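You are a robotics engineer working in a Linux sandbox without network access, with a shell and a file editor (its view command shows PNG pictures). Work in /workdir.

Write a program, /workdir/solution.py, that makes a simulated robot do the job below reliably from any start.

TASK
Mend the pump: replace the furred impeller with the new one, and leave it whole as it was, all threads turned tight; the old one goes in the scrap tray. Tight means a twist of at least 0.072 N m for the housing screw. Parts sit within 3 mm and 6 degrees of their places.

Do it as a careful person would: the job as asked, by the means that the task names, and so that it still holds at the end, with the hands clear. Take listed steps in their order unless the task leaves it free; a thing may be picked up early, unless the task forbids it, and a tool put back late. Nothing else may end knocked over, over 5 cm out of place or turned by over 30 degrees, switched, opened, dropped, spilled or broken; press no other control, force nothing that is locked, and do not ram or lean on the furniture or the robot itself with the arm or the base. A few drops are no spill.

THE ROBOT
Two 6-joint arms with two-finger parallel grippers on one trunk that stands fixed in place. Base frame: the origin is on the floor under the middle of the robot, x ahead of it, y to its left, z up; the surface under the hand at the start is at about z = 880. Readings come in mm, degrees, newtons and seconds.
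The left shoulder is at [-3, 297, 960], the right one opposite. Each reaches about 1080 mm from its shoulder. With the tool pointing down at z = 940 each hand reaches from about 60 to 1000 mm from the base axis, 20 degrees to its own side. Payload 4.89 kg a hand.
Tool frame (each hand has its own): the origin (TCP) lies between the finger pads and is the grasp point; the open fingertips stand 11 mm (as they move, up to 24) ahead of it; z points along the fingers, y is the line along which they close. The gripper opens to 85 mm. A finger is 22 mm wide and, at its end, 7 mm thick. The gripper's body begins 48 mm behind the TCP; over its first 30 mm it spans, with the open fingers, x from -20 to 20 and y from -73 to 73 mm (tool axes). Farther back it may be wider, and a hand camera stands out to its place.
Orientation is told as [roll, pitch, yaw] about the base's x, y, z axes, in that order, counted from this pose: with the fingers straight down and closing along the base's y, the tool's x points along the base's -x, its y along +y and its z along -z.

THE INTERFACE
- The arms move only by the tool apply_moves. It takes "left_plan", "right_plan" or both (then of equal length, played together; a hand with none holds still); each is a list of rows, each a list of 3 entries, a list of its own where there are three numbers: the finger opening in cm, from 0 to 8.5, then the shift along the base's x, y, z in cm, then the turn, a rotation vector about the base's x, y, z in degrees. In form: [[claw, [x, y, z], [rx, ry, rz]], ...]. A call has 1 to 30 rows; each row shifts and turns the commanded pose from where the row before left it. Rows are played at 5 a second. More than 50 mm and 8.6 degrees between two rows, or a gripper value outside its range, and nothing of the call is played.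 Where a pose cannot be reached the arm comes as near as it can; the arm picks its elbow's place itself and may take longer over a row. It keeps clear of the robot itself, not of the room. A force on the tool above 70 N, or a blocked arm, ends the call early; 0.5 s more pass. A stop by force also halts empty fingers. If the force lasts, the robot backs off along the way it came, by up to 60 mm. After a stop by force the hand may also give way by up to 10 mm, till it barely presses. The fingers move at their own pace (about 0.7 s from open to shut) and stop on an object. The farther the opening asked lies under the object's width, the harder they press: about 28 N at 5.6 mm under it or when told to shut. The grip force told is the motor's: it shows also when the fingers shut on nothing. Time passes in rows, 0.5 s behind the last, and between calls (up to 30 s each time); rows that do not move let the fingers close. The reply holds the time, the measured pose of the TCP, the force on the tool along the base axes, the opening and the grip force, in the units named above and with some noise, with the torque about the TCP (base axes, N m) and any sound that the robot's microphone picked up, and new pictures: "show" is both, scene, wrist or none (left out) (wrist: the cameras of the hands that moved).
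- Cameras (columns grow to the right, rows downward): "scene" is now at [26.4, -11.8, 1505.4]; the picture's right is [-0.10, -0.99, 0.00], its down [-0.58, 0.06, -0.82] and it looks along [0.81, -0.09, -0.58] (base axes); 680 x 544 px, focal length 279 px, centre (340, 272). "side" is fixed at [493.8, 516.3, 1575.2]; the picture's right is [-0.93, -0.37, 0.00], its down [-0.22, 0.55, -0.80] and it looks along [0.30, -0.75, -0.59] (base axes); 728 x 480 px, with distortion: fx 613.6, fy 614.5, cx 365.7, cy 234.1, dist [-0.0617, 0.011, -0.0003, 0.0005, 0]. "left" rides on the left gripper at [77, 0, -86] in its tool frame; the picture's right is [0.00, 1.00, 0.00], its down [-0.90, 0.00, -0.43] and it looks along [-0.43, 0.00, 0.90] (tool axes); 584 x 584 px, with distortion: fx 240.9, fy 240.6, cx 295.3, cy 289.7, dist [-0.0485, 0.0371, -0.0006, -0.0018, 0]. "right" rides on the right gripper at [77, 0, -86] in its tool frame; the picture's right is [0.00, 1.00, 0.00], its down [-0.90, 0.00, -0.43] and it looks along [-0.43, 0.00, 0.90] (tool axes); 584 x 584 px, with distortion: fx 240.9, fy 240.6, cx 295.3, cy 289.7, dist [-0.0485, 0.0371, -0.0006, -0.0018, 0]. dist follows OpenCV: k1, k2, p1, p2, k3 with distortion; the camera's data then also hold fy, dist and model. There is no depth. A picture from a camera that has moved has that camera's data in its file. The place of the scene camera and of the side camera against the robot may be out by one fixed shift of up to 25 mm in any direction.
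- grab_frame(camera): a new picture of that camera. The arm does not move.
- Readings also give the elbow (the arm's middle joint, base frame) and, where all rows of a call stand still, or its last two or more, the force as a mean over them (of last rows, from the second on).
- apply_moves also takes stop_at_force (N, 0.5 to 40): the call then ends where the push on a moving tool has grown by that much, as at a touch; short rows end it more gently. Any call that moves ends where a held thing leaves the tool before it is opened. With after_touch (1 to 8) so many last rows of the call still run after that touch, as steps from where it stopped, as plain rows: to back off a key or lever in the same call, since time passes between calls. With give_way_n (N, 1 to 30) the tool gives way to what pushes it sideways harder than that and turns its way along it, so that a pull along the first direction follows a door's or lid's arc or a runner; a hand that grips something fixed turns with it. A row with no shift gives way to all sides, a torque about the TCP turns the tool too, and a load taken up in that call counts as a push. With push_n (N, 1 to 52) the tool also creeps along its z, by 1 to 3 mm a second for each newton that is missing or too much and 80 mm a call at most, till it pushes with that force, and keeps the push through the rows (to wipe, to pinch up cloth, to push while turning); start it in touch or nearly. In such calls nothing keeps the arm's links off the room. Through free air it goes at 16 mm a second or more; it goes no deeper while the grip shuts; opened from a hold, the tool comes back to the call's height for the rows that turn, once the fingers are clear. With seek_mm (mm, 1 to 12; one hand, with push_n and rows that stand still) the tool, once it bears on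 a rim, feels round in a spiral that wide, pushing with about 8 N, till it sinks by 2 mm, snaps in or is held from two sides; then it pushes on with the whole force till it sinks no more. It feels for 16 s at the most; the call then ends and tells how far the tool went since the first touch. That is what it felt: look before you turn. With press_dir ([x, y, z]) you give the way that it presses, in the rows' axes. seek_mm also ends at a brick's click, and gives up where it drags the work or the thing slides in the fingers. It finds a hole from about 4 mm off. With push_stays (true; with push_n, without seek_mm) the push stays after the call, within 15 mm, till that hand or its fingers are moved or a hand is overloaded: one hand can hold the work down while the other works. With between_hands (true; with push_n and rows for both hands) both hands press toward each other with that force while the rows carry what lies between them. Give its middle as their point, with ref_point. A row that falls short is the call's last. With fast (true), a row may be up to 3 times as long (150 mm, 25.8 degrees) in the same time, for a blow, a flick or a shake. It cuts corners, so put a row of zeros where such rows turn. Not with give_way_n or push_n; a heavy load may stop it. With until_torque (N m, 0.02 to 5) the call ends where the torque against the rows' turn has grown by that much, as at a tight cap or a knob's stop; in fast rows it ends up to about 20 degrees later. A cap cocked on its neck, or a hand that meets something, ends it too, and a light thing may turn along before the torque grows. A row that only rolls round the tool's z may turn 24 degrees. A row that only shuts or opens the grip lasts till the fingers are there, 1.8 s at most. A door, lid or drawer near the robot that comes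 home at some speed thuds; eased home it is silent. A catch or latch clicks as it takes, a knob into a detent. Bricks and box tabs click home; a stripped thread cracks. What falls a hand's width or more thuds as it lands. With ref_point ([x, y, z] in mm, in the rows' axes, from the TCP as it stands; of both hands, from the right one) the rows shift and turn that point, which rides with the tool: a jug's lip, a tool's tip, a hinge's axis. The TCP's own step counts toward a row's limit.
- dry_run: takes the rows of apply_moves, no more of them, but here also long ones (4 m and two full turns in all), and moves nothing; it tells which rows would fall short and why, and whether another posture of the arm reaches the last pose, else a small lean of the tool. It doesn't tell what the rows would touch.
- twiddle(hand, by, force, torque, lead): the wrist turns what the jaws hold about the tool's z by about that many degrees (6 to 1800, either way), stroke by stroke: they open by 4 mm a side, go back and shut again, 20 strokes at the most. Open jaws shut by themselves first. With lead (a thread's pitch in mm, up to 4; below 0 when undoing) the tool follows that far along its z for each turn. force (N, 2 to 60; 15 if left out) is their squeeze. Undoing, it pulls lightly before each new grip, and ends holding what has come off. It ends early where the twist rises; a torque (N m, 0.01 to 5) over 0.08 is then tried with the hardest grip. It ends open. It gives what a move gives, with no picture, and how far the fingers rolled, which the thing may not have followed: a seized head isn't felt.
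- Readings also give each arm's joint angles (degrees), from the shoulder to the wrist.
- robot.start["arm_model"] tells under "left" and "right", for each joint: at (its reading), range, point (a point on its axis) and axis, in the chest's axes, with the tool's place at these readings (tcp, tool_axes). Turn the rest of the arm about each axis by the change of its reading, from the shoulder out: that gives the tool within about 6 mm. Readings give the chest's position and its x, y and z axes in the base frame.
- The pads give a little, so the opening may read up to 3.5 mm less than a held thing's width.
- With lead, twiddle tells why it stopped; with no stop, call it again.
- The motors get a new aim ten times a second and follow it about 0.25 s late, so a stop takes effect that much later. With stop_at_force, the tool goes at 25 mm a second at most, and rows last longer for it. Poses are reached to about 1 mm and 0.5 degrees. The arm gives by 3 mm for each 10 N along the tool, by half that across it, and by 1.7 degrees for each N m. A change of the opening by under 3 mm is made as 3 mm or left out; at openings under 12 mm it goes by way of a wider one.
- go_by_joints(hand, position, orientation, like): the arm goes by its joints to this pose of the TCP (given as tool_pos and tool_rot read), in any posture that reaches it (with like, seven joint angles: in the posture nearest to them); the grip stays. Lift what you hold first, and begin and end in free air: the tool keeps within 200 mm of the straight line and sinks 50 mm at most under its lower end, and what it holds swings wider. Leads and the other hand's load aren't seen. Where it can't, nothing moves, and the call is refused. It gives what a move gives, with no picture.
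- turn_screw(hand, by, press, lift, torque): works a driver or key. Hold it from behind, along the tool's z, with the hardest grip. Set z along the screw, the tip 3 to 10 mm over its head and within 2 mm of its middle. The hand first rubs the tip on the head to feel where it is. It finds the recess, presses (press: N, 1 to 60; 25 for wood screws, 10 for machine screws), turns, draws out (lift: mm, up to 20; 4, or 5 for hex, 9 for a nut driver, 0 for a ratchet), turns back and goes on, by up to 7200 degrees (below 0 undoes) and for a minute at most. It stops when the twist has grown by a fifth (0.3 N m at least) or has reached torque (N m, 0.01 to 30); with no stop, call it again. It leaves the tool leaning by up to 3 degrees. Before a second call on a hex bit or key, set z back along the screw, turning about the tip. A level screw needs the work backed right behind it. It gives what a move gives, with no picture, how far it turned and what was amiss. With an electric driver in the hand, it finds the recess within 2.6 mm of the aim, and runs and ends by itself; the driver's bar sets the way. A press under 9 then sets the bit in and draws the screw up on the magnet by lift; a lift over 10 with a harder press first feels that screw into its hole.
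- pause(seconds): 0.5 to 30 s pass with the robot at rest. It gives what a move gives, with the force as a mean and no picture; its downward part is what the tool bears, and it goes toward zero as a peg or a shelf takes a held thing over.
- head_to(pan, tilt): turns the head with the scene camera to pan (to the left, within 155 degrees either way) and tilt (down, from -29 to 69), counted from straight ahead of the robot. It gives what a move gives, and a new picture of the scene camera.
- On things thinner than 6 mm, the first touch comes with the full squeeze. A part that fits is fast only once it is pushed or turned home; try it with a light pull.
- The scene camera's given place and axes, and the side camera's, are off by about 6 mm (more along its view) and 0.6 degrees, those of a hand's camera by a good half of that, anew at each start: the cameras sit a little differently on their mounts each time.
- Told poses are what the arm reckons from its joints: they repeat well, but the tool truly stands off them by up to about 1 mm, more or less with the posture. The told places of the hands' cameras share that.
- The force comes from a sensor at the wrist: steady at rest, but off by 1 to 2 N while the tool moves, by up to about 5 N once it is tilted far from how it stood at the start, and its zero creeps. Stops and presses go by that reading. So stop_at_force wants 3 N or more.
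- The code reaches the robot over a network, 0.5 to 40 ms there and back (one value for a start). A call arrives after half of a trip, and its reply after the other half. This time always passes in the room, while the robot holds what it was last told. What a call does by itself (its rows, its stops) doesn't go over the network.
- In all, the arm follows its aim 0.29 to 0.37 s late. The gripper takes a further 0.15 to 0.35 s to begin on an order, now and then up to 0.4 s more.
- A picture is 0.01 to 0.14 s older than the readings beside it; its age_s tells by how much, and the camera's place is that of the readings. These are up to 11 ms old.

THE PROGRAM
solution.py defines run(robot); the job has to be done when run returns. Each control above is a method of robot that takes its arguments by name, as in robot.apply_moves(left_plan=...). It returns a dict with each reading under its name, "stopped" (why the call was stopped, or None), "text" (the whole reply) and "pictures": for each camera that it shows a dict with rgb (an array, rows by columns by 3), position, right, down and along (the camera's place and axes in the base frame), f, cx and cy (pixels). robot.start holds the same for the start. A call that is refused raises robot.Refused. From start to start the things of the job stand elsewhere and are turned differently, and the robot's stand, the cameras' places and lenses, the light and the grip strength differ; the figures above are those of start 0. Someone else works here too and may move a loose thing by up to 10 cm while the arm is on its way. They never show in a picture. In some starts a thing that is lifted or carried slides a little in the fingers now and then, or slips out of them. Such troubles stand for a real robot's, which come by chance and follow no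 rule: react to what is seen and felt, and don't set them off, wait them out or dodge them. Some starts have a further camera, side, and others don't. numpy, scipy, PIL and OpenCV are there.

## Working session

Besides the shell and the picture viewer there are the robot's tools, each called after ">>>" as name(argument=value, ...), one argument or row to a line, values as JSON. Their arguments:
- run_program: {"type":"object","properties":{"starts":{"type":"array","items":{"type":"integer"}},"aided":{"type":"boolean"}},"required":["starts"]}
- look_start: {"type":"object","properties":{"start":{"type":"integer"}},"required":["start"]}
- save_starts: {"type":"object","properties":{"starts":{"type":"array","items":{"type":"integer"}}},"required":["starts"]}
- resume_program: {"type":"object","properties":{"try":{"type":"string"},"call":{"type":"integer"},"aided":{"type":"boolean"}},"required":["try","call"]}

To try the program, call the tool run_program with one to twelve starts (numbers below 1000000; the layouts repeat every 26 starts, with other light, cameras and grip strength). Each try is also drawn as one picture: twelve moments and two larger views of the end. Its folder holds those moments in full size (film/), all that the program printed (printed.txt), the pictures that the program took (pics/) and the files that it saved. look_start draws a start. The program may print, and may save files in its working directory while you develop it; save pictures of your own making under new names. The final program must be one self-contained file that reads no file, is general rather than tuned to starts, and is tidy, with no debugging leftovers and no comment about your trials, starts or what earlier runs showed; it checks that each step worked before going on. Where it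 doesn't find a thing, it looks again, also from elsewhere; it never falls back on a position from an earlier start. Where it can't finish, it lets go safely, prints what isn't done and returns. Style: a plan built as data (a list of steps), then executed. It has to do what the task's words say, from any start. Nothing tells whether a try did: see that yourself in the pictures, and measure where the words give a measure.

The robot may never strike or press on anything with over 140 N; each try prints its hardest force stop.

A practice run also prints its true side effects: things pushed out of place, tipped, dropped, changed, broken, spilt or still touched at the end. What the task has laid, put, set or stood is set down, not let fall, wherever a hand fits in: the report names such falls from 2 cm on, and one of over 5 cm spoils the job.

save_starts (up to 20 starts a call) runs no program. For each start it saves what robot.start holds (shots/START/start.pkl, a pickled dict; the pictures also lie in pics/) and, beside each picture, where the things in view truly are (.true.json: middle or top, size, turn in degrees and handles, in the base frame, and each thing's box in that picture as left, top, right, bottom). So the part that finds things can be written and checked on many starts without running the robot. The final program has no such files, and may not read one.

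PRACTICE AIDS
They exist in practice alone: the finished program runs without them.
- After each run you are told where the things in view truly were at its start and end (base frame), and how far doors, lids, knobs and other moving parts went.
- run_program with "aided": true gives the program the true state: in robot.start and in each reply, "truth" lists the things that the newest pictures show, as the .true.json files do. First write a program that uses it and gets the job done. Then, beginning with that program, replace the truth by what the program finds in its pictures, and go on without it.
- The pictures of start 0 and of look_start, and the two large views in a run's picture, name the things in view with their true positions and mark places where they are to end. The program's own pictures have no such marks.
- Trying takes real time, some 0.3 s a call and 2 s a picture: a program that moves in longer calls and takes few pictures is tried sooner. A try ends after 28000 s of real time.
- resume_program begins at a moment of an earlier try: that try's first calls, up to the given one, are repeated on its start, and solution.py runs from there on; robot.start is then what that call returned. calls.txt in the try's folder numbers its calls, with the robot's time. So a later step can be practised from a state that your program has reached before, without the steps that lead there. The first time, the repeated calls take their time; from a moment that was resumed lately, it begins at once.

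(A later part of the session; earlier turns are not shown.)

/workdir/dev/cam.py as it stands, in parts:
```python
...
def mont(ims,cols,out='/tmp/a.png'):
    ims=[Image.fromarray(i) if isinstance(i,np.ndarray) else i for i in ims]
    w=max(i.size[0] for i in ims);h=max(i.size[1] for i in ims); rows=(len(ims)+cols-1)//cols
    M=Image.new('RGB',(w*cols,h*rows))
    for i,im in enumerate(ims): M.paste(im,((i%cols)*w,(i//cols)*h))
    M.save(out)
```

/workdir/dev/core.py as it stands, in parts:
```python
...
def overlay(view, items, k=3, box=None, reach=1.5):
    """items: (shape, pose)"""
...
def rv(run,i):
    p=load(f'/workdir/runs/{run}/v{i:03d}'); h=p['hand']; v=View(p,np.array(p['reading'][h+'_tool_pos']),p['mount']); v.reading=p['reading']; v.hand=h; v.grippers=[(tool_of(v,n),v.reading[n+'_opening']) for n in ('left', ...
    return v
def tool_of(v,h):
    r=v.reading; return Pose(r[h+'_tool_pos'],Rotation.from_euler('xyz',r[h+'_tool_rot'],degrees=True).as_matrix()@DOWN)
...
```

>>> run_program(
  starts=[200,201,202,203,204,205,206,207,208,209,210,211],
  aided=false,
)

```text
start 200: the program ran to its end; ended at 908 s after 413 calls; force stops 0; side effects: none; picture: runs/040_start200/film.png
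truly, at the start (base frame, mm): new impeller middle [751.0, -79.0, 903.0], turned -169.0 degrees; pump housing middle [786.0, 30.0, 998.0], turned -90.0 degrees; housing screw middle [795.0, 78.0, 957.0], turned -90.0 degrees; housing screw middle [795.0, -18.0, 957.0], turned -90.0 degrees; drainpump scrap top [805.0, 220.0, 894.0], turned -90.0 degrees; scrap tray middle [805.0, 220.0, 904.0], turned -90.0 degrees
truly, at the end (base frame, mm): new impeller middle [796.0, 29.0, 969.0], turned -150.0 degrees; pump housing middle [787.0, 29.0, 998.0], turned -90.0 degrees; housing screw middle [796.0, -19.0, 957.0], turned 104.0 degrees; furred impeller middle [804.0, 219.0, 907.0], turned -65.0 degrees; drainpump scrap top [805.0, 220.0, 894.0], turned -90.0 degrees; scrap tray middle [805.0, 220.0, 904.0], turned -90.0 degrees; cross screwdriver middle [857.0, -147.0, 905.0], turned -91.0 degrees; washed stamp middle [950.0, -310.0, 915.0], turned -90.0 degrees
truly, parts that move: ticket printer power switch turns from 0 (shut) to 24 (open) degrees: -0 at the start, -0 to -0 on the way, -0 at the end; ticket printer print key slides from 0 (shut) to 3 (open) mm: -0 at the start, -0 to -0 on the way, -0 at the end; ticket printer lid turns from 0 (shut) to 95 (open) degrees: -0 at the start, -0 to -0 on the way, -0 at the end; tickets drawer slides from 0 (shut) to 390 (open) mm: 0 at the start, 0 to 0 on the way, 0 at the end
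[ WARN:0@898.059] global loadsave.cpp:1063 imwrite_ Unsupported depth image for selected encoder is fallbacked to CV_8U.
Done: the pump has its new impeller and both screws are tight.

start 201: the program ran to its end; ended at 1049 s after 451 calls; force stops 0; side effects: none; picture: runs/040_start201/film.png
truly, at the start (base frame, mm): new impeller middle [775.0, -150.0, 903.0], turned -90.0 degrees; pump housing middle [786.0, -20.0, 998.0], turned -90.0 degrees; housing screw middle [795.0, 28.0, 957.0], turned -90.0 degrees; drainpump scrap top [805.0, 170.0, 894.0], turned -90.0 degrees
truly, at the end (base frame, mm): new impeller middle [795.0, -20.0, 969.0], turned -93.0 degrees; pump housing middle [786.0, -20.0, 998.0], turned -91.0 degrees; housing screw middle [795.0, 28.0, 957.0], turned -7.0 degrees; housing screw middle [795.0, -68.0, 957.0], turned 169.0 degrees; furred impeller middle [805.0, 168.0, 907.0], turned -59.0 degrees; drainpump scrap top [805.0, 170.0, 894.0], turned -90.0 degrees; scrap tray middle [805.0, 170.0, 904.0], turned -90.0 degrees; cross screwdriver middle [858.0, -195.0, 905.0], turned -90.0 degrees; washed stamp middle [950.0, -360.0, 915.0], turned -90.0 degrees
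truly, parts that move: ticket printer power switch turns from 0 (shut) to 24 (open) degrees: -0 at the start, -0 to -0 on the way, -0 at the end; ticket printer print key slides from 0 (shut) to 3 (open) mm: -0 at the start, -0 to -0 on the way, -0 at the end; ticket printer lid turns from 0 (shut) to 95 (open) degrees: -0 at the start, -0 to -0 on the way, -0 at the end; tickets drawer slides from 0 (shut) to 390 (open) mm: 0 at the start, 0 to 0 on the way, 0 at the end; bag sealer timer dial turns from -80 (shut) to 80 (open) degrees: -80 at the start, -80 to -80 on the way, -80 at the end; bag sealer arm turns from 0 (shut) to 18 (open) degrees: -0 at the start, -0 to -0 on the way, -0 at the end
[ WARN:0@949.362] global loadsave.cpp:1063 imwrite_ Unsupported depth image for selected encoder is fallbacked to CV_8U.
Trying to take off the strainer: the strainer has slipped out of the right hand.
Trying to put the furred impeller in the scrap tray: the furred impeller does not go down to its place.
Trying to put the furred impeller in the scrap tray: the furred impeller cannot be set down as it is held.
Done: the pump has its new impeller and both screws are tight.

start 202: the program ran to its end; ended at 1042 s after 494 calls; force stops 0; side effects: none; picture: runs/040_start202/film.png
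truly, at the start (base frame, mm): new impeller middle [710.0, -173.0, 901.0], turned -37.0 degrees; pump housing middle [786.0, -20.0, 998.0], turned -90.0 degrees; housing screw middle [795.0, -68.0, 957.0], turned -90.0 degrees; drainpump scrap top [805.0, 170.0, 894.0], turned -90.0 degrees
truly, at the end (base frame, mm): new impeller middle [796.0, -21.0, 969.0], turned -31.0 degrees; pump housing middle [787.0, -21.0, 998.0], turned -90.0 degrees; housing screw middle [796.0, 27.0, 957.0], turned 107.0 degrees; housing screw middle [796.0, -69.0, 957.0], turned 173.0 degrees; furred impeller middle [808.0, 169.0, 907.0], turned -58.0 degrees; drainpump scrap top [805.0, 170.0, 894.0], turned -90.0 degrees; scrap tray middle [805.0, 170.0, 904.0], turned -90.0 degrees; cross screwdriver middle [858.0, -194.0, 905.0], turned -91.0 degrees; washed stamp middle [950.0, -360.0, 915.0], turned -90.0 degrees
truly, parts that move: ticket printer power switch turns from 0 (shut) to 24 (open) degrees: -0 at the start, -0 to -0 on the way, -0 at the end; ticket printer print key slides from 0 (shut) to 3 (open) mm: -0 at the start, -0 to -0 on the way, -0 at the end; ticket printer lid turns from 0 (shut) to 95 (open) degrees: -0 at the start, -0 to -0 on the way, -0 at the end; tickets drawer slides from 0 (shut) to 390 (open) mm: 0 at the start, 0 to 0 on the way, 0 at the end; bag sealer timer dial turns from -80 (shut) to 80 (open) degrees: -80 at the start, -80 to -80 on the way, -80 at the end; bag sealer arm turns from 0 (shut) to 18 (open) degrees: -0 at the start, -0 to -0 on the way, -0 at the end
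Trying to undo the second screw: the screwdriver does not sit straight in the hand.
[ WARN:0@1194.361] global loadsave.cpp:1063 imwrite_ Unsupported depth image for selected encoder is fallbacked to CV_8U.
Done: the pump has its new impeller and both screws are tight.

start 203: the program ran to its end; ended at 950 s after 436 calls; force stops 0; side effects: none; picture: runs/040_start203/film.png
truly, at the start (base frame, mm): new impeller middle [775.0, -150.0, 903.0], turned -90.0 degrees; strainer middle [795.0, -20.0, 981.0], turned -90.0 degrees; pump housing middle [786.0, -20.0, 998.0], turned -90.0 degrees; housing screw middle [795.0, 28.0, 957.0], turned -90.0 degrees; housing screw middle [795.0, -68.0, 957.0], turned -90.0 degrees; drainpump scrap top [787.0, 125.0, 894.0], turned 161.0 degrees; scrap tray middle [787.0, 125.0, 904.0], turned 161.0 degrees; pump motor middle [795.0, -20.0, 934.0], turned -90.0 degrees
truly, at the end (base frame, mm): new impeller middle [796.0, -21.0, 969.0], turned -90.0 degrees; strainer middle [795.0, -21.0, 981.0], turned -90.0 degrees; pump housing middle [786.0, -21.0, 998.0], turned -90.0 degrees; housing screw middle [795.0, 27.0, 957.0], turned 130.0 degrees; housing screw middle [795.0, -69.0, 957.0], turned 136.0 degrees; furred impeller middle [786.0, 124.0, 907.0], turned -109.0 degrees; drainpump scrap top [787.0, 125.0, 894.0], turned 161.0 degrees; scrap tray middle [787.0, 125.0, 904.0], turned 161.0 degrees; cross screwdriver middle [855.0, -195.0, 905.0], turned -90.0 degrees; washed stamp middle [950.0, -360.0, 915.0], turned -90.0 degrees
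truly, parts that move: ticket printer power switch turns from 0 (shut) to 24 (open) degrees: -0 at the start, -0 to -0 on the way, -0 at the end; ticket printer print key slides from 0 (shut) to 3 (open) mm: -0 at the start, -0 to -0 on the way, -0 at the end; ticket printer lid turns from 0 (shut) to 95 (open) degrees: -0 at the start, -0 to -0 on the way, -0 at the end; tickets drawer slides from 0 (shut) to 390 (open) mm: 0 at the start, 0 to 0 on the way, 0 at the end; bag sealer timer dial turns from -80 (shut) to 80 (open) degrees: -80 at the start, -80 to -80 on the way, -80 at the end; bag sealer arm turns from 0 (shut) to 18 (open) degrees: -0 at the start, -0 to -0 on the way, -0 at the end
[ WARN:0@970.578] global loadsave.cpp:1063 imwrite_ Unsupported depth image for selected encoder is fallbacked to CV_8U.
Trying to put the furred impeller in the scrap tray: the furred impeller cannot be set down as it is held.
Done: the pump has its new impeller and both screws are tight.

start 204: the program ran to its end; ended at 927 s after 403 calls; force stops 0; side effects: none; picture: runs/040_start204/film.png
truly, at the start (base frame, mm): new impeller middle [725.0, -50.0, 903.0], turned -90.0 degrees; strainer middle [745.0, 80.0, 981.0], turned -90.0 degrees; pump housing middle [736.0, 80.0, 998.0], turned -90.0 degrees; housing screw middle [745.0, 128.0, 957.0], turned -90.0 degrees; housing screw middle [745.0, 32.0, 957.0], turned -90.0 degrees; drainpump scrap top [755.0, 270.0, 894.0], turned -90.0 degrees; scrap tray middle [755.0, 270.0, 904.0], turned -90.0 degrees; pump motor middle [745.0, 80.0, 934.0], turned -90.0 degrees; cross screwdriver middle [805.0, -95.0, 905.0], turned -90.0 degrees
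truly, at the end (base frame, mm): new impeller middle [744.0, 84.0, 969.0], turned -92.0 degrees; strainer middle [745.0, 84.0, 981.0], turned -89.0 degrees; pump housing middle [735.0, 83.0, 998.0], turned -90.0 degrees; housing screw middle [744.0, 131.0, 957.0], turned 111.0 degrees; housing screw middle [744.0, 35.0, 957.0], turned 97.0 degrees; furred impeller middle [754.0, 273.0, 907.0], turned -61.0 degrees; drainpump scrap top [755.0, 273.0, 894.0], turned -90.0 degrees; scrap tray middle [755.0, 273.0, 904.0], turned -90.0 degrees; pump motor middle [744.0, 83.0, 934.0], turned -90.0 degrees; washed stamp middle [900.0, -260.0, 915.0], turned -90.0 degrees; drain pump job board middle [754.0, 83.0, 893.0], turned -90.0 degrees; cross screwdriver middle [807.0, -95.0, 905.0], turned -92.0 degrees
truly, parts that move: ticket printer power switch turns from 0 (shut) to 24 (open) degrees: -0 at the start, -0 to -0 on the way, -0 at the end; ticket printer print key slides from 0 (shut) to 3 (open) mm: -0 at the start, -0 to -0 on the way, -0 at the end; ticket printer lid turns from 0 (shut) to 95 (open) degrees: -0 at the start, -0 to -0 on the way, -0 at the end; tickets drawer slides from 0 (shut) to 390 (open) mm: 0 at the start, 0 to 0 on the way, 0 at the end
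[ WARN:0@880.618] global loadsave.cpp:1063 imwrite_ Unsupported depth image for selected encoder is fallbacked to CV_8U.
Done: the pump has its new impeller and both screws are tight.

start 205: the program ran to its end; ended at 977 s after 429 calls; force stops 0; side effects: none; picture: runs/040_start205/film.png
truly, at the start (base frame, mm): new impeller middle [755.0, -219.0, 903.0], turned -124.0 degrees; strainer middle [795.0, -70.0, 981.0], turned -90.0 degrees; pump housing middle [786.0, -70.0, 998.0], turned -90.0 degrees; housing screw middle [795.0, -22.0, 957.0], turned -90.0 degrees; furred impeller middle [795.0, -70.0, 969.0], turned -90.0 degrees; drainpump scrap top [805.0, 120.0, 894.0], turned -90.0 degrees; scrap tray middle [805.0, 120.0, 904.0], turned -90.0 degrees; pump motor middle [795.0, -70.0, 934.0], turned -90.0 degrees
truly, at the end (base frame, mm): new impeller middle [796.0, -70.0, 969.0], turned -90.0 degrees; strainer middle [796.0, -69.0, 981.0], turned -90.0 degrees; pump housing middle [787.0, -70.0, 998.0], turned -90.0 degrees; housing screw middle [796.0, -22.0, 957.0], turned 115.0 degrees; housing screw middle [796.0, -118.0, 957.0], turned 111.0 degrees; furred impeller middle [805.0, 119.0, 907.0], turned -58.0 degrees; drainpump scrap top [805.0, 120.0, 894.0], turned -90.0 degrees; cross screwdriver middle [852.0, -244.0, 905.0], turned -91.0 degrees; scrap tray middle [805.0, 120.0, 904.0], turned -90.0 degrees; pump motor middle [796.0, -70.0, 934.0], turned -90.0 degrees; washed stamp middle [950.0, -410.0, 915.0], turned -90.0 degrees
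truly, parts that move: ticket printer power switch turns from 0 (shut) to 24 (open) degrees: -0 at the start, -0 to -0 on the way, -0 at the end; ticket printer print key slides from 0 (shut) to 3 (open) mm: -0 at the start, -0 to -0 on the way, -0 at the end; ticket printer lid turns from 0 (shut) to 95 (open) degrees: -0 at the start, -0 to -0 on the way, -0 at the end; tickets drawer slides from 0 (shut) to 390 (open) mm: 0 at the start, 0 to 0 on the way, 0 at the end; bag sealer timer dial turns from -80 (shut) to 80 (open) degrees: -80 at the start, -80 to -80 on the way, -80 at the end; bag sealer arm turns from 0 (shut) to 18 (open) degrees: -0 at the start, -0 to -0 on the way, -0 at the end
Trying to undo the first screw: the screwdriver has slipped out of the right hand.
[ WARN:0@1021.802] global loadsave.cpp:1063 imwrite_ Unsupported depth image for selected encoder is fallbacked to CV_8U.
Done: the pump has its new impeller and both screws are tight.

start 206: the program ran to its end; ended at 944 s after 427 calls; force stops 0; side effects: none; picture: runs/040_start206/film.png
truly, at the start (base frame, mm): new impeller middle [772.0, -243.0, 903.0], turned 126.0 degrees; pump housing middle [836.0, -120.0, 998.0], turned -90.0 degrees; housing screw middle [845.0, -72.0, 957.0], turned -90.0 degrees; drainpump scrap top [855.0, 70.0, 894.0], turned -90.0 degrees
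truly, at the end (base frame, mm): new impeller middle [846.0, -120.0, 969.0], turned 150.0 degrees; pump housing middle [837.0, -121.0, 998.0], turned -89.0 degrees; housing screw middle [846.0, -72.0, 957.0], turned 123.0 degrees; furred impeller middle [857.0, 69.0, 907.0], turned -60.0 degrees; drainpump scrap top [855.0, 70.0, 894.0], turned -90.0 degrees; cross screwdriver middle [907.0, -295.0, 905.0], turned -90.0 degrees; pump motor middle [846.0, -120.0, 934.0], turned -90.0 degrees; drain pump job board middle [855.0, -120.0, 893.0], turned -90.0 degrees
truly, parts that move: ticket printer power switch turns from 0 (shut) to 24 (open) degrees: -0 at the start, -0 to -0 on the way, -0 at the end; ticket printer print key slides from 0 (shut) to 3 (open) mm: -0 at the start, -0 to -0 on the way, -0 at the end; ticket printer lid turns from 0 (shut) to 95 (open) degrees: -0 at the start, -0 to -0 on the way, -0 at the end; tickets drawer slides from 0 (shut) to 390 (open) mm: 0 at the start, 0 to 0 on the way, 0 at the end; bag sealer timer dial turns from -80 (shut) to 80 (open) degrees: -80 at the start, -80 to -80 on the way, -80 at the end; bag sealer arm turns from 0 (shut) to 18 (open) degrees: -0 at the start, -0 to -0 on the way, -0 at the end
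[ WARN:0@919.823] global loadsave.cpp:1063 imwrite_ Unsupported depth image for selected encoder is fallbacked to CV_8U.
Done: the pump has its new impeller and both screws are tight.

start 207: the program ran to its end; ended at 931 s after 417 calls; force stops 0; side effects: none; picture: runs/040_start207/film.png
truly, at the start (base frame, mm): new impeller middle [690.0, -24.0, 903.0], turned -101.0 degrees; pump housing middle [736.0, 80.0, 998.0], turned -90.0 degrees; housing screw middle [745.0, 32.0, 957.0], turned -90.0 degrees; drainpump scrap top [755.0, 270.0, 894.0], turned -90.0 degrees; scrap tray middle [755.0, 270.0, 904.0], turned -90.0 degrees; pump motor middle [745.0, 80.0, 934.0], turned -90.0 degrees; drain pump job board middle [755.0, 80.0, 893.0], turned -90.0 degrees
truly, at the end (base frame, mm): new impeller middle [745.0, 80.0, 969.0], turned -28.0 degrees; pump housing middle [736.0, 80.0, 998.0], turned -90.0 degrees; housing screw middle [745.0, 32.0, 957.0], turned 106.0 degrees; furred impeller middle [755.0, 270.0, 907.0], turned -62.0 degrees; drainpump scrap top [755.0, 270.0, 894.0], turned -90.0 degrees; scrap tray middle [755.0, 270.0, 904.0], turned -90.0 degrees; pump motor middle [745.0, 80.0, 934.0], turned -90.0 degrees; washed stamp middle [900.0, -260.0, 915.0], turned -90.0 degrees; drain pump job board middle [755.0, 80.0, 893.0], turned -90.0 degrees; cross screwdriver middle [807.0, -94.0, 905.0], turned -92.0 degrees
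truly, parts that move: ticket printer power switch turns from 0 (shut) to 24 (open) degrees: -0 at the start, -0 to -0 on the way, -0 at the end; ticket printer print key slides from 0 (shut) to 3 (open) mm: -0 at the start, -0 to -0 on the way, -0 at the end; ticket printer lid turns from 0 (shut) to 95 (open) degrees: -0 at the start, -0 to -0 on the way, -0 at the end; tickets drawer slides from 0 (shut) to 390 (open) mm: 0 at the start, 0 to 0 on the way, 0 at the end
[ WARN:0@930.110] global loadsave.cpp:1063 imwrite_ Unsupported depth image for selected encoder is fallbacked to CV_8U.
Done: the pump has its new impeller and both screws are tight.

start 208: the program ran to its end; ended at 970 s after 428 calls; force stops 0; side effects: none; picture: runs/040_start208/film.png
truly, at the start (base frame, mm): new impeller middle [710.0, -297.0, 901.0], turned 110.0 degrees; strainer middle [795.0, -120.0, 981.0], turned -90.0 degrees; pump housing middle [786.0, -120.0, 998.0], turned -90.0 degrees; housing screw middle [795.0, -72.0, 957.0], turned -90.0 degrees; housing screw middle [795.0, -168.0, 957.0], turned -90.0 degrees; drainpump scrap top [825.0, 3.0, 894.0], turned -179.0 degrees; cross screwdriver middle [855.0, -295.0, 905.0], turned -90.0 degrees; pump motor middle [795.0, -120.0, 934.0], turned -90.0 degrees
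truly, at the end (base frame, mm): new impeller middle [795.0, -119.0, 969.0], turned 152.0 degrees; strainer middle [795.0, -119.0, 981.0], turned -90.0 degrees; pump housing middle [786.0, -119.0, 998.0], turned -90.0 degrees; housing screw middle [795.0, -72.0, 957.0], turned 140.0 degrees; housing screw middle [795.0, -168.0, 957.0], turned 123.0 degrees; furred impeller middle [825.0, 4.0, 907.0], turned -89.0 degrees; drainpump scrap top [825.0, 3.0, 894.0], turned -179.0 degrees; cross screwdriver middle [856.0, -294.0, 905.0], turned -90.0 degrees; pump motor middle [795.0, -120.0, 934.0], turned -90.0 degrees; drain pump job board middle [805.0, -120.0, 893.0], turned -90.0 degrees; washed stamp middle [950.0, -460.0, 915.0], turned -90.0 degrees
truly, parts that move: ticket printer power switch turns from 0 (shut) to 24 (open) degrees: -0 at the start, -0 to -0 on the way, -0 at the end; ticket printer print key slides from 0 (shut) to 3 (open) mm: -0 at the start, -0 to -0 on the way, -0 at the end; ticket printer lid turns from 0 (shut) to 95 (open) degrees: -0 at the start, -0 to -0 on the way, -0 at the end; tickets drawer slides from 0 (shut) to 390 (open) mm: 0 at the start, 0 to 0 on the way, 0 at the end; bag sealer timer dial turns from -80 (shut) to 80 (open) degrees: -80 at the start, -80 to -80 on the way, -80 at the end; bag sealer arm turns from 0 (shut) to 18 (open) degrees: -0 at the start, -0 to -0 on the way, -0 at the end
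[ WARN:0@918.522] global loadsave.cpp:1063 imwrite_ Unsupported depth image for selected encoder is fallbacked to CV_8U.
Done: the pump has its new impeller and both screws are tight.

start 209: the program ran to its end; ended at 1181 s after 574 calls; force stops 0; side effects: none; picture: runs/040_start209/film.png
truly, at the start (base frame, mm): new impeller middle [710.0, -114.0, 901.0], turned -84.0 degrees; strainer middle [795.0, 30.0, 981.0], turned -90.0 degrees; pump housing middle [786.0, 30.0, 998.0], turned -90.0 degrees; housing screw middle [795.0, 78.0, 957.0], turned -90.0 degrees; housing screw middle [795.0, -18.0, 957.0], turned -90.0 degrees; drainpump scrap top [805.0, 220.0, 894.0], turned -90.0 degrees; scrap tray middle [805.0, 220.0, 904.0], turned -90.0 degrees; cross screwdriver middle [855.0, -145.0, 905.0], turned -90.0 degrees; pump motor middle [795.0, 30.0, 934.0], turned -90.0 degrees
truly, at the end (base frame, mm): new impeller middle [795.0, 30.0, 969.0], turned -90.0 degrees; strainer middle [796.0, 30.0, 981.0], turned -91.0 degrees; pump housing middle [787.0, 29.0, 998.0], turned -90.0 degrees; housing screw middle [818.0, 76.0, 964.0], turned 146.0 degrees; housing screw middle [795.0, -18.0, 957.0], turned 88.0 degrees; furred impeller middle [805.0, 220.0, 907.0], turned -65.0 degrees; drainpump scrap top [805.0, 220.0, 894.0], turned -90.0 degrees; scrap tray middle [805.0, 220.0, 904.0], turned -90.0 degrees; cross screwdriver middle [856.0, -145.0, 905.0], turned -91.0 degrees; washed stamp middle [950.0, -310.0, 915.0], turned -90.0 degrees
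truly, parts that move: ticket printer power switch turns from 0 (shut) to 24 (open) degrees: -0 at the start, -0 to -0 on the way, -0 at the end; ticket printer lid turns from 0 (shut) to 95 (open) degrees: -0 at the start, -0 to -0 on the way, -0 at the end; ticket printer print key slides from 0 (shut) to 3 (open) mm: -0 at the start, -0 to -0 on the way, -0 at the end; tickets drawer slides from 0 (shut) to 390 (open) mm: 0 at the start, 0 to 0 on the way, 0 at the end
[ WARN:0@904.252] global loadsave.cpp:1063 imwrite_ Unsupported depth image for selected encoder is fallbacked to CV_8U.
Trying to tighten the second screw: the screwdriver's tip has not met the screw.
Trying to tighten the second screw: the screwdriver's tip has not met the screw.
Trying to tighten the second screw: the screwdriver's tip has not met the screw.
Trying to tighten the second screw: the screwdriver's tip has not met the screw.
Trying to tighten the second screw: the screwdriver's tip has not met the screw.
Not done: tighten the second screw; put the screwdriver back; clear the hands.

start 210: the program ran to its end; ended at 67 s after 24 calls; force stops 0; side effects: none; picture: runs/040_start210/film.png
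truly, at the start (base frame, mm): new impeller middle [708.0, -246.0, 900.0], turned -117.0 degrees; pump housing middle [786.0, -70.0, 998.0], turned -90.0 degrees; housing screw middle [795.0, -22.0, 957.0], turned -90.0 degrees; drainpump scrap top [817.0, 69.0, 894.0], turned -17.0 degrees; pump motor middle [795.0, -70.0, 934.0], turned -90.0 degrees; scrap tray middle [817.0, 69.0, 904.0], turned -17.0 degrees
truly, at the end (base frame, mm): new impeller middle [708.0, -246.0, 900.0], turned -117.0 degrees; strainer middle [795.0, -70.0, 981.0], turned -90.0 degrees; pump housing middle [786.0, -70.0, 998.0], turned -90.0 degrees; housing screw middle [795.0, -22.0, 957.0], turned -90.0 degrees; housing screw middle [795.0, -118.0, 957.0], turned -90.0 degrees; drainpump scrap top [817.0, 69.0, 894.0], turned -17.0 degrees; cross screwdriver middle [855.0, -245.0, 905.0], turned -90.0 degrees; pump motor middle [795.0, -70.0, 934.0], turned -90.0 degrees; washed stamp middle [950.0, -410.0, 915.0], turned -90.0 degrees
Trying to calibrate the helper's camera: the left camera does not see the pump on its board.
Trying to calibrate the helper's camera: the left camera does not see the pump on its board.
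Trying to calibrate the helper's camera: the left camera does not see the pump on its board.
Trying to calibrate the helper's camera: the left camera does not see the pump on its board.
Trying to calibrate the helper's camera: the left camera does not see the pump on its board.
Not done: calibrate the helper's camera; calibrate the main hand's camera; note the places; undo the first screw; undo the second screw; take off the housing; take off the strainer; put the furred impeller in the scrap tray; fit the new impeller; fit the strainer; fit the housing; tighten the first screw; tighten the second screw; put the screwdriver back; clear the hands.

start 211: the program ran to its end; ended at 1149 s after 293 calls; force stops 0; side effects: drainpump screw0 on the floor; picture: runs/040_start211/film.png
truly, at the start (base frame, mm): new impeller middle [679.0, -21.0, 903.0], turned 174.0 degrees; pump housing middle [736.0, 80.0, 998.0], turned -90.0 degrees; housing screw middle [745.0, 32.0, 957.0], turned -90.0 degrees; drainpump scrap top [755.0, 270.0, 894.0], turned -90.0 degrees; scrap tray middle [755.0, 270.0, 904.0], turned -90.0 degrees; pump motor middle [745.0, 80.0, 934.0], turned -90.0 degrees
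truly, at the end (base frame, mm): new impeller middle [745.0, 80.0, 969.0], turned -150.0 degrees; strainer middle [745.0, 80.0, 981.0], turned -90.0 degrees; pump housing middle [598.0, 83.0, 926.0], turned -101.0 degrees; housing screw middle [576.0, 3.0, 883.0], turned -166.0 degrees; furred impeller middle [755.0, 270.0, 907.0], turned -64.0 degrees; drainpump scrap top [755.0, 270.0, 894.0], turned -90.0 degrees; scrap tray middle [755.0, 270.0, 904.0], turned -90.0 degrees; pump motor middle [745.0, 80.0, 934.0], turned -90.0 degrees; washed stamp middle [900.0, -260.0, 915.0], turned -90.0 degrees; drain pump job board middle [755.0, 80.0, 893.0], turned -90.0 degrees; cross screwdriver middle [802.0, -96.0, 905.0], turned -91.0 degrees
truly, parts that move: ticket printer power switch turns from 0 (shut) to 24 (open) degrees: -0 at the start, -0 to -0 on the way, -0 at the end; ticket printer print key slides from 0 (shut) to 3 (open) mm: -0 at the start, -0 to -0 on the way, -0 at the end; ticket printer lid turns from 0 (shut) to 95 (open) degrees: -0 at the start, -0 to -0 on the way, -0 at the end; tickets drawer slides from 0 (shut) to 390 (open) mm: 0 at the start, 0 to 0 on the way, 0 at the end
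[ WARN:0@896.682] global loadsave.cpp:1063 imwrite_ Unsupported depth image for selected encoder is fallbacked to CV_8U.
Trying to fit the strainer: the strainer is no longer where it was seen.
Trying to fit the housing: the housing has slipped out of the left hand.
Trying to fit the housing: the housing is not to be found.
Trying to fit the housing: the housing is not to be found.
Trying to fit the housing: the housing is not to be found.
Trying to fit the housing: the housing is not to be found.
Not done: fit the housing; tighten the first screw; tighten the second screw; put the screwdriver back; clear the hands.
```

```bash
cd /workdir && cat runs/040_start210/log.txt | cut -c1-260 | head -30; echo; grep "ease\|left \[" runs/040_start209/log.txt | grep -v held | cut -c1-120; echo; sed -n '/STEP fit the housing/,$p' runs/040_start211/log.txt | cut -c1-200 | head -50
```

```text
STEP find the pump t 0.0
board [789.89 -67.79 903.65] -0.46 0.84
STEP calibrate the helper's camera t 4.0
  pic 1 left
  pic 2 left
  pic 3 left
calib left [12.  0.  0.] [-0.62 -1.54 -3.13  0.05  0.13  0.33 -6.96 -2.95 10.54 -0.03 -0.02 -0.15  0.09 -0.    0.    0.    0.    0.02] [0.83 0.91 0.43 0.61 0.89 0.41 0.75 0.86 0.28]
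TROUBLE the left camera does not see the pump on its board t 18.9
STEP calibrate the helper's camera t 18.9
  pic 4 left
  pic 5 left
  pic 6 left
calib left [0. 0. 0.] [-1.17 -2.59 -1.17  0.06  0.23  0.06 -0.02  0.12 -2.2  -0.01  0.01 -0.21 -0.02  0.08  0.    0.    0.   -0.02] [0.82 0.94 0.38 0.62 0.89 0.34 0.81 0.89 0.34]
TROUBLE the left camera does not see the pump on its board t 30.1
STEP calibrate the helper's camera t 30.1
  pic 7 left
  pic 8 left
  pic 9 left
calib left [ 4. -4.  0.] [-0.73 -4.03  1.86  0.06  0.16  0.3  -3.91  4.   -3.3  -0.01 -0.01 -0.75  0.    0.09  0.    0.    0.    0.01] [0.83 0.94 0.43 0.6  0.89 0.39 0.8  0.9  0.5 ]
TROUBLE the left camera does not see the pump on its board t 41.4
STEP calibrate the helper's camera t 41.4
  pic 10 left
  pic 11 left
  pic 12 left
calib left [ 4. -4.  0.] [-0.81 -1.82 -2.78  0.05  0.18  0.26 -3.89  4.03  5.15 -0.02  0.01 -0.46 -0.08  0.03  0.    0.    0.    0.05] [0.83 0.96 0.43 0.61 0.89 0.3  0.8  0.85 0.3 ]
TROUBLE the left camera does not see the pump on its board t 52.6
STEP calibrate the helper's camera t 52.6
  pic 13 left
  pic 14 left
  pic 15 left

calib left [-4.  0.  0.] [ 3.62  4.66 -0.19 -0.15 -0.21  0.22  4.69  0.31  0.   -0.02 -0.03 -0.73  0.21 -0.31  0.    0. 
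grip t 101.7 left [775.9, -79.7, 1059.2] [-45.2, 0.2, -0.2] F [0.8, 1.9, 1.6] T [0.01, 0.16, -0.01] op 28.8 42.8 J 55.6 
grip t 360.8 left [793.4, 30.8, 1040.0] [-0.6, -4.9, -27.7] F [-0.1, 0.8, 0.9] T [-0.13, -0.1, 0.06] op 31.5 42.3 J 40.8
put t 380.1 left [656.5, 86.2, 964.2] [-0.4, -4.9, -28.2] F [0.6, 0.5, 0.1] T [-0.14, -0.03, 0.04] op 31.5 42.8 J 85.9 -
      left [-0.01 -0.29  0.21]
grip t 403.0 left [796.6, 29.5, 1013.7] [-0.2, -0.3, -28.0] F [0.8, 0.4, 1.0] T [-0.07, 0.1, 0.02] op 15.9 42.8 J 34.8 -
put t 418.2 left [667.8, 178.3, 937.7] [0.1, -0.2, -28.5] F [0.1, 1.0, 1.0] T [-0.14, 0.01, 0.02] op 15.9 42.7 J 89.2 -1
      left [ 0.43 -0.05  0.  ]
grip t 438.2 left [795.7, 29.8, 992.9] [-0.1, -0.3, -28.0] F [0.1, 0.5, 0.5] T [-0.08, 0.01, 0.03] op 14.7 42.5 J 38.6 -
put t 453.1 left [804.8, 220.1, 931.1] [-0.3, -0.4, 1.9] F [0.3, 0.3, 0.7] T [-0.04, 0.02, 0.05] op 14.7 43.1 J 64.6 6.8
      left [-0.35 -0.37  0.9 ]
grip t 479.9 left [702.8, -114.3, 923.0] [12.0, -14.8, -40.7] F [0.0, 0.2, 0.7] T [-0.01, -0.05, 0.05] op 15.9 42.7 J 65
put t 494.9 left [795.8, 29.7, 992.8] [0.0, 0.1, -44.5] F [0.5, 0.8, -0.1] T [-0.11, 0.04, 0.05] op 15.9 43.1 J 37.8 -25
      left [ 0.05 -0.2   0.17]
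grip t 518.3 left [667.8, 178.7, 937.9] [-0.1, 0.2, -22.0] F [0.5, 0.5, 0.3] T [-0.09, 0.09, 0.04] op 15.9 43.0 J 88.8 -
put t 533.6 left [796.9, 29.9, 1014.0] [0.1, -0.1, -22.0] F [-0.6, 1.5, 0.2] T [-0.2, -0.07, 0.03] op 15.9 43.4 J 34.3 -
      left [0.81 0.18 0.1 ]
grip t 559.2 left [656.6, 85.2, 964.0] [-0.2, -5.0, -29.1] F [0.3, 0.8, 0.2] T [-0.04, -0.04, 0.04] op 31.5 43.1 J 85.9 
      ease 0 [-0.05 -0.62 13.2 ] [ 0.8 -0.1 -0.7] [-0.02  0.12  0.  ]
      ease 0 [-0.05 -0.62 12.9 ] [ 0.6  0.1 -0.7] [-0.04  0.09  0.01]
      ease 0 [-0.05  0.58 11.8 ] [ 0.8  0.2 -0.6] [-0.05  0.12 -0.01]
      ease 0 [ 0.15 -0.22 11.  ] [ 0.8  0.2 -0.5] [-0.04  0.13 -0.01]
      ease 0 [-0.35 -0.12 10.5 ] [ 0.5  0.2 -0.6] [-0.03  0.08 -0.01]
      ease 0 [-0.35 -0.32  9.4 ] [ 1.2  0.3 -0.6] [-0.04  0.19 -0.02]
      ease 0 [-0.35 -0.32  9.4 ] [ 1.1  0.3 -0.7] [-0.05  0.18 -0.02]
      ease 0 [-0.55  0.68  8.  ] [ 0.2 -0.8  0.1] [-0.21  0.1  -0.05]
      ease 0 [0.15 0.28 7.9 ] [-1.  -0.5  0.6] [-0.1   0.26 -0.04]
      ease 0 [0.05 0.38 6.6 ] [-0.1  0.  -0.3] [-0.1   0.08 -0.03]
      ease 0 [0.05 0.38 6.5 ] [-0.3  0.1 -0.2] [-0.09  0.12 -0.04]
      ease 0 [ 0.15 -1.02  4.9 ] [ 0.2 -1.9  1.8] [-0.22 -0.12  0.03]
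      ease 1 [0.15 0.08 6.7 ] [-0.2 -2.1 -0.2] [-0.21  0.03  0.09]
      ease 1 [-0.35  0.48  5.7 ] [ 0.4 -0.6  0.1] [-0.15  0.03  0.09]
      ease 1 [-0.35  0.38  5.2 ] [ 0.3 -0.2  2.1] [-0.1   0.08  0.12]
      ease 2 [-0.35 -0.42  6.4 ] [0.5 0.5 0.6] [-0.11  0.12  0.26]
      ease 2 [-0.45 -0.42  5.9 ] [0.6 0.7 2. ] [-0.1   0.1   0.25]
      ease 3 [0.45 0.08 6.4 ] [-1.8 -1.1 -0.1] [-0.29  0.33  0.21]
      ease 3 [0.15 0.78 6.  ] [-2.2 -0.8  0.9] [-0.22  0.34  0.18]
      ease 3 [0.15 0.78 5.9 ] [-2.2 -0.7  0.7] [-0.24  0.34  0.19]
      ease 3 [0.35 0.38 5.3 ] [-2.1  0.3  3. ] [-0.18  0.4   0.18]
      ease 4 [-0.25  0.48  5.4 ] [1.8 0.8 0.9] [-0.13  0.04  0.13]
      ease 4 [-0.65 -0.42  3.8 ] [2.7 0.3 0.9] [-0.11 -0.03  0.15]
      ease 4 [-0.75 -0.22  3.8 ] [2.5 0.3 0.3] [-0.07 -0.05  0.16]
      ease 4 [-0.65 -0.42  3.  ] [1.4 0.5 1.3] [-0.12  0.04  0.18]
put t 626.0 left [793.7, 30.6, 1041.5] [0.2, -5.2, -28.2] F [1.0, 0.7, -1.2] T [-0.05, -0.01, 0.19] op 31.5 42.8 J 41.1 
      left [-0.15 -0.09  1.51]
grip t 675.6 left [776.5, -79.1, 1058.1] [-44.9, -0.3, 0.4] F [0.9, 2.9, 1.7] T [-0.03, 0.12, 0.0] op 28.8 42.8 J 56.3 2
grip t 864.4 left [776.3, -81.5, 1058.6] [-44.4, 0.4, 0.6] F [1.0, 3.7, 1.1] T [0.02, 0.13, -0.06] op 29.1 42.7 J 55.2 2
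grip t 942.3 left [774.8, -80.7, 1058.0] [-44.4, -0.2, -0.3] F [0.4, 4.1, 1.7] T [-0.16, 0.09, 0.04] op 29.1 43.3 J 55.5
grip t 1020.5 left [776.1, -81.0, 1058.0] [-44.4, 0.3, -0.3] F [1.6, 3.9, 1.2] T [-0.03, 0.23, -0.05] op 29.1 42.5 J 54.
grip t 1103.4 left [776.4, -80.8, 1058.5] [-45.3, 0.4, -0.3] F [1.5, 4.6, 1.1] T [-0.13, 0.25, -0.02] op 29.1 42.6 J 55.

STEP fit the housing t 535.4
  pic 63 left
      fit housing [607.82  79.48 878.78] -0.2 0.1 share 0.91 colour 1.0
grip for housing 0 0 8.0
  pic 64 left
      fit housing [607.91  79.61 878.84] -0.1 0.2 share 0.88 colour 1.0
      fit housing [607.64  79.73 879.52] -0.1 0.0 share 0.84 colour 1.0
grip t 550.6 left [607.8, 79.6, 964.4] [0.3, 0.5, -31.8] F [-0.7, -0.1, 0.5] T [0.02, -0.07, 0.02] op 32.0 27.8 J 88.2 -11.8 
   STOP left 557.2 stopped in row 5 (left hand): the held thing left the tool; the commanded pose is now the measured one
TROUBLE the housing has slipped out of the left hand t 557.2
STEP fit the housing t 561.5
  pic 65 left
      fit housing [606.03  82.32 885.  ] -5.1 0.0 share 0.37 colour 1.0
      fit housing [602.55  82.98 885.31] -94.6 0.0 share 0.34 colour 1.0
      fit housing [608.09 107.91 884.99] -90.0 0.0 share 0.17 colour 1.0
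      fit housing [608.16  23.14 884.9 ] 90.2 0.0 share 0.22 colour 1.0
      fit housing [711.73  24.07 884.93] 15.2 0.0 share 0.18 colour 1.0
      fit housing [608.23  12.58 885.05] -90.0 0.0 share 0.2 colour 1.0
      fit housing [745.28  51.78 955.58] -179.9 0.0 share 0.24 colour 1.0
      fit housing [713.05  84.65 955.77] 179.9 0.0 share 0.5 colour 1.0
      fit housing [751.3   90.76 955.47] -89.9 0.0 share 0.32 colour 1.0
      fit housing [701.83  84.66 955.61] -179.9 0.0 share 0.32 colour 1.0
      fit housing [704.49  33.61 955.46] 89.9 0.0 share 0.45 colour 1.0
  pic 66 left
      fit housing [714.04  85.54 955.79] 179.9 0.0 share 0.22 colour 1.0
      fit housing [637.51 109.15 955.7 ] 0.1 0.0 share 0.28 colour 1.0
      fit housing [713.81 -25.61 955.76] 90.1 0.0 share 0.3 colour 1.0
      fit housing [713.22  97.07 955.46] -90.1 0.0 share 0.24 colour 1.0
      fit housing [713.15 140.21 955.72] -8.2 0.0 share 0.12 colour 1.0
      fit housing [713.32 125.28 955.8 ] -8.1 0.0 share 0.12 colour 1.0
      fit housing [751.32  91.45 955.5 ] 89.9 0.0 share 0.34 colour 1.0
      fit housing [729.47 124.87 955.46] 179.5 0.0 share 0.14 colour 1.0
      fit housing [712.92 129.04 955.55] 90.9 0.0 share 0.16 colour 1.0
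      fit housing [718.16  85.51 955.75] -0.1 0.0 share 0.25 colour 1.0
      fit housing [713.87 110.29 955.5 ] -91.5 0.0 share 0.18 colour 1.0
  pic 67 left
      fit housing [713.05  83.97 955.65] 174.9 0.0 share 0.13 colour 1.0
      fit housing [627.53  78.28 957.51] -0.1 0.0 share 0.31 colour 1.0
      fit housing [722.51  97.97 955.66] 89.6 0.0 share 0.29 colour 1.0
      fit housing [724.8  185.63 955.75] -89.9 0.0 share 0.3 colour 1.0
      fit housing [784.47  68.75 955.8 ] 97.6 0.0 share 0.17 colour 1.0
      fit housing [724.27   9.34 955.69] 92.7 0.0 share 0.18 colour 1.0
      fit housing [726.25 100.02 955.62] 88.7 0.0 share 0.18 colour 1.0
      fit housing [713.62 115.8  955.5 ] -14.7 0.0 share 0.18 colour 1.0
      fit housing [743.97 107.23 955.56] 171.1 0.0 share 0.18 colour 1.0
      fit housing [737.21  55.6  955.48] -68.5 0.0 share 0.21 colour 1.0
      fit housing [700.33 116.47 955.32] -0.8 0.0 share 0.2 colour 1.0
  pic 68 left
      fit housing [711.48  83.35 955.96] 179.9 0.0 share 0.28 colour 1.0
      fit housing [605.9   82.39 884.28] -12.8 0.0 share 0.52 colour 1.0
```

View /workdir/runs/040_start211/film.png

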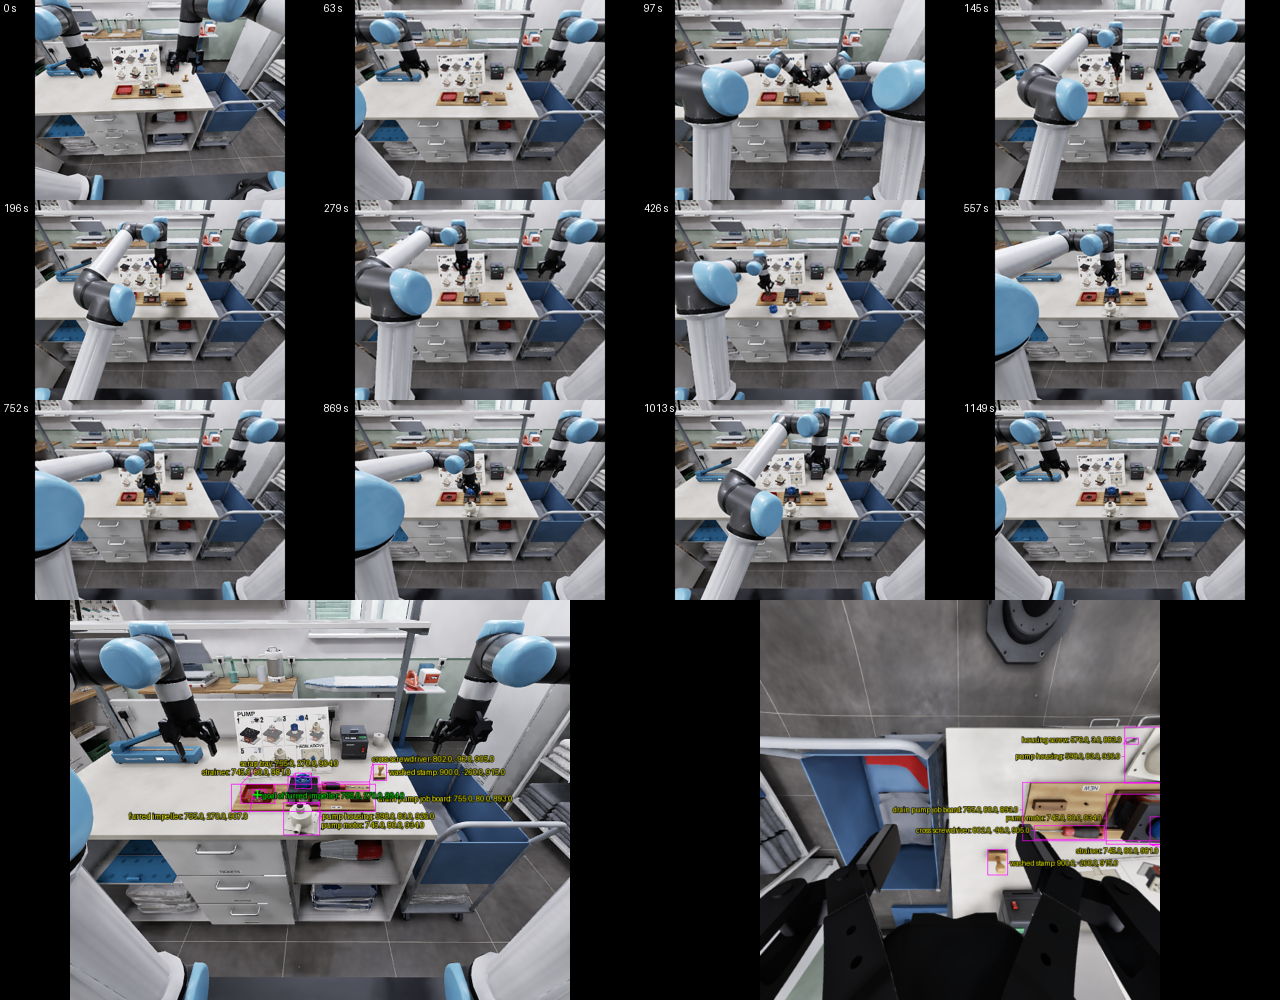

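```bash
cd /workdir && grep -h -o "the [a-z ]* has slipped out" runs/0[2-4]*/printed.txt | sort | uniq -c; grep -l "slipped out" runs/0[2-4]*/printed.txt | cut -d/ -f2 | tr '\n' ' '; echo; for f in $(grep -l "slipped out" runs/0[2-4]*/log.txt); do echo $f $(grep "TROUBLE.*slipped" $f | cut -c13-80 | tr '\n' ';'); done; ls -d runs/0[2-4]* | cut -d_ -f2 | sort -u | wc -l; cat > dev/t41.py <<'EOF'
import sys; sys.path.insert(0,'dev')
from core import *
ims=[]
for i in (1,2,3):
    v=rv('040_start210',i); v.pose=v.told
    ims.append(overlay(v,[(fingers_shape,tool_of(v,'left'))],k=1,box=(0,0,584,584)))
mont(ims,3,'/tmp/o.png')
EOF
python3 dev/t41.py
```

```text
      1 the furred impeller has slipped out
      1 the housing has slipped out
      1 the new impeller has slipped out
     10 the screwdriver has slipped out
      1 the strainer has slipped out
020_start16 020_start2 020_start21 035_start100 035_start105 035_start107 035_start108 035_start109 035_start110 037_start130 040_start201 040_start205 040_start211 
runs/020_start16/log.txt screwdriver has slipped out of the left hand t 1357.0;
runs/020_start2/log.txt screwdriver has slipped out of the right hand t 1620.5;
runs/020_start21/log.txt screwdriver has slipped out of the right hand t 810.2;
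runs/035_start100/log.txt screwdriver has slipped out of the left hand t 732.9;screwdriver has slipped out of the left hand t 829.0;
runs/035_start105/log.txt screwdriver has slipped out of the left hand t 698.4;
runs/035_start107/log.txt screwdriver has slipped out of the left hand t 1194.8;
runs/035_start108/log.txt furred impeller has slipped out of the right hand t 481.5;
runs/035_start109/log.txt new impeller has slipped out of the left hand t 509.2;
runs/035_start110/log.txt screwdriver has slipped out of the right hand t 726.6;
runs/037_start130/log.txt screwdriver has slipped out of the left hand t 349.8;
runs/040_start201/log.txt strainer has slipped out of the right hand t 431.3;
runs/040_start205/log.txt screwdriver has slipped out of the right hand t 80.8;
runs/040_start211/log.txt housing has slipped out of the left hand t 557.2;
68
```

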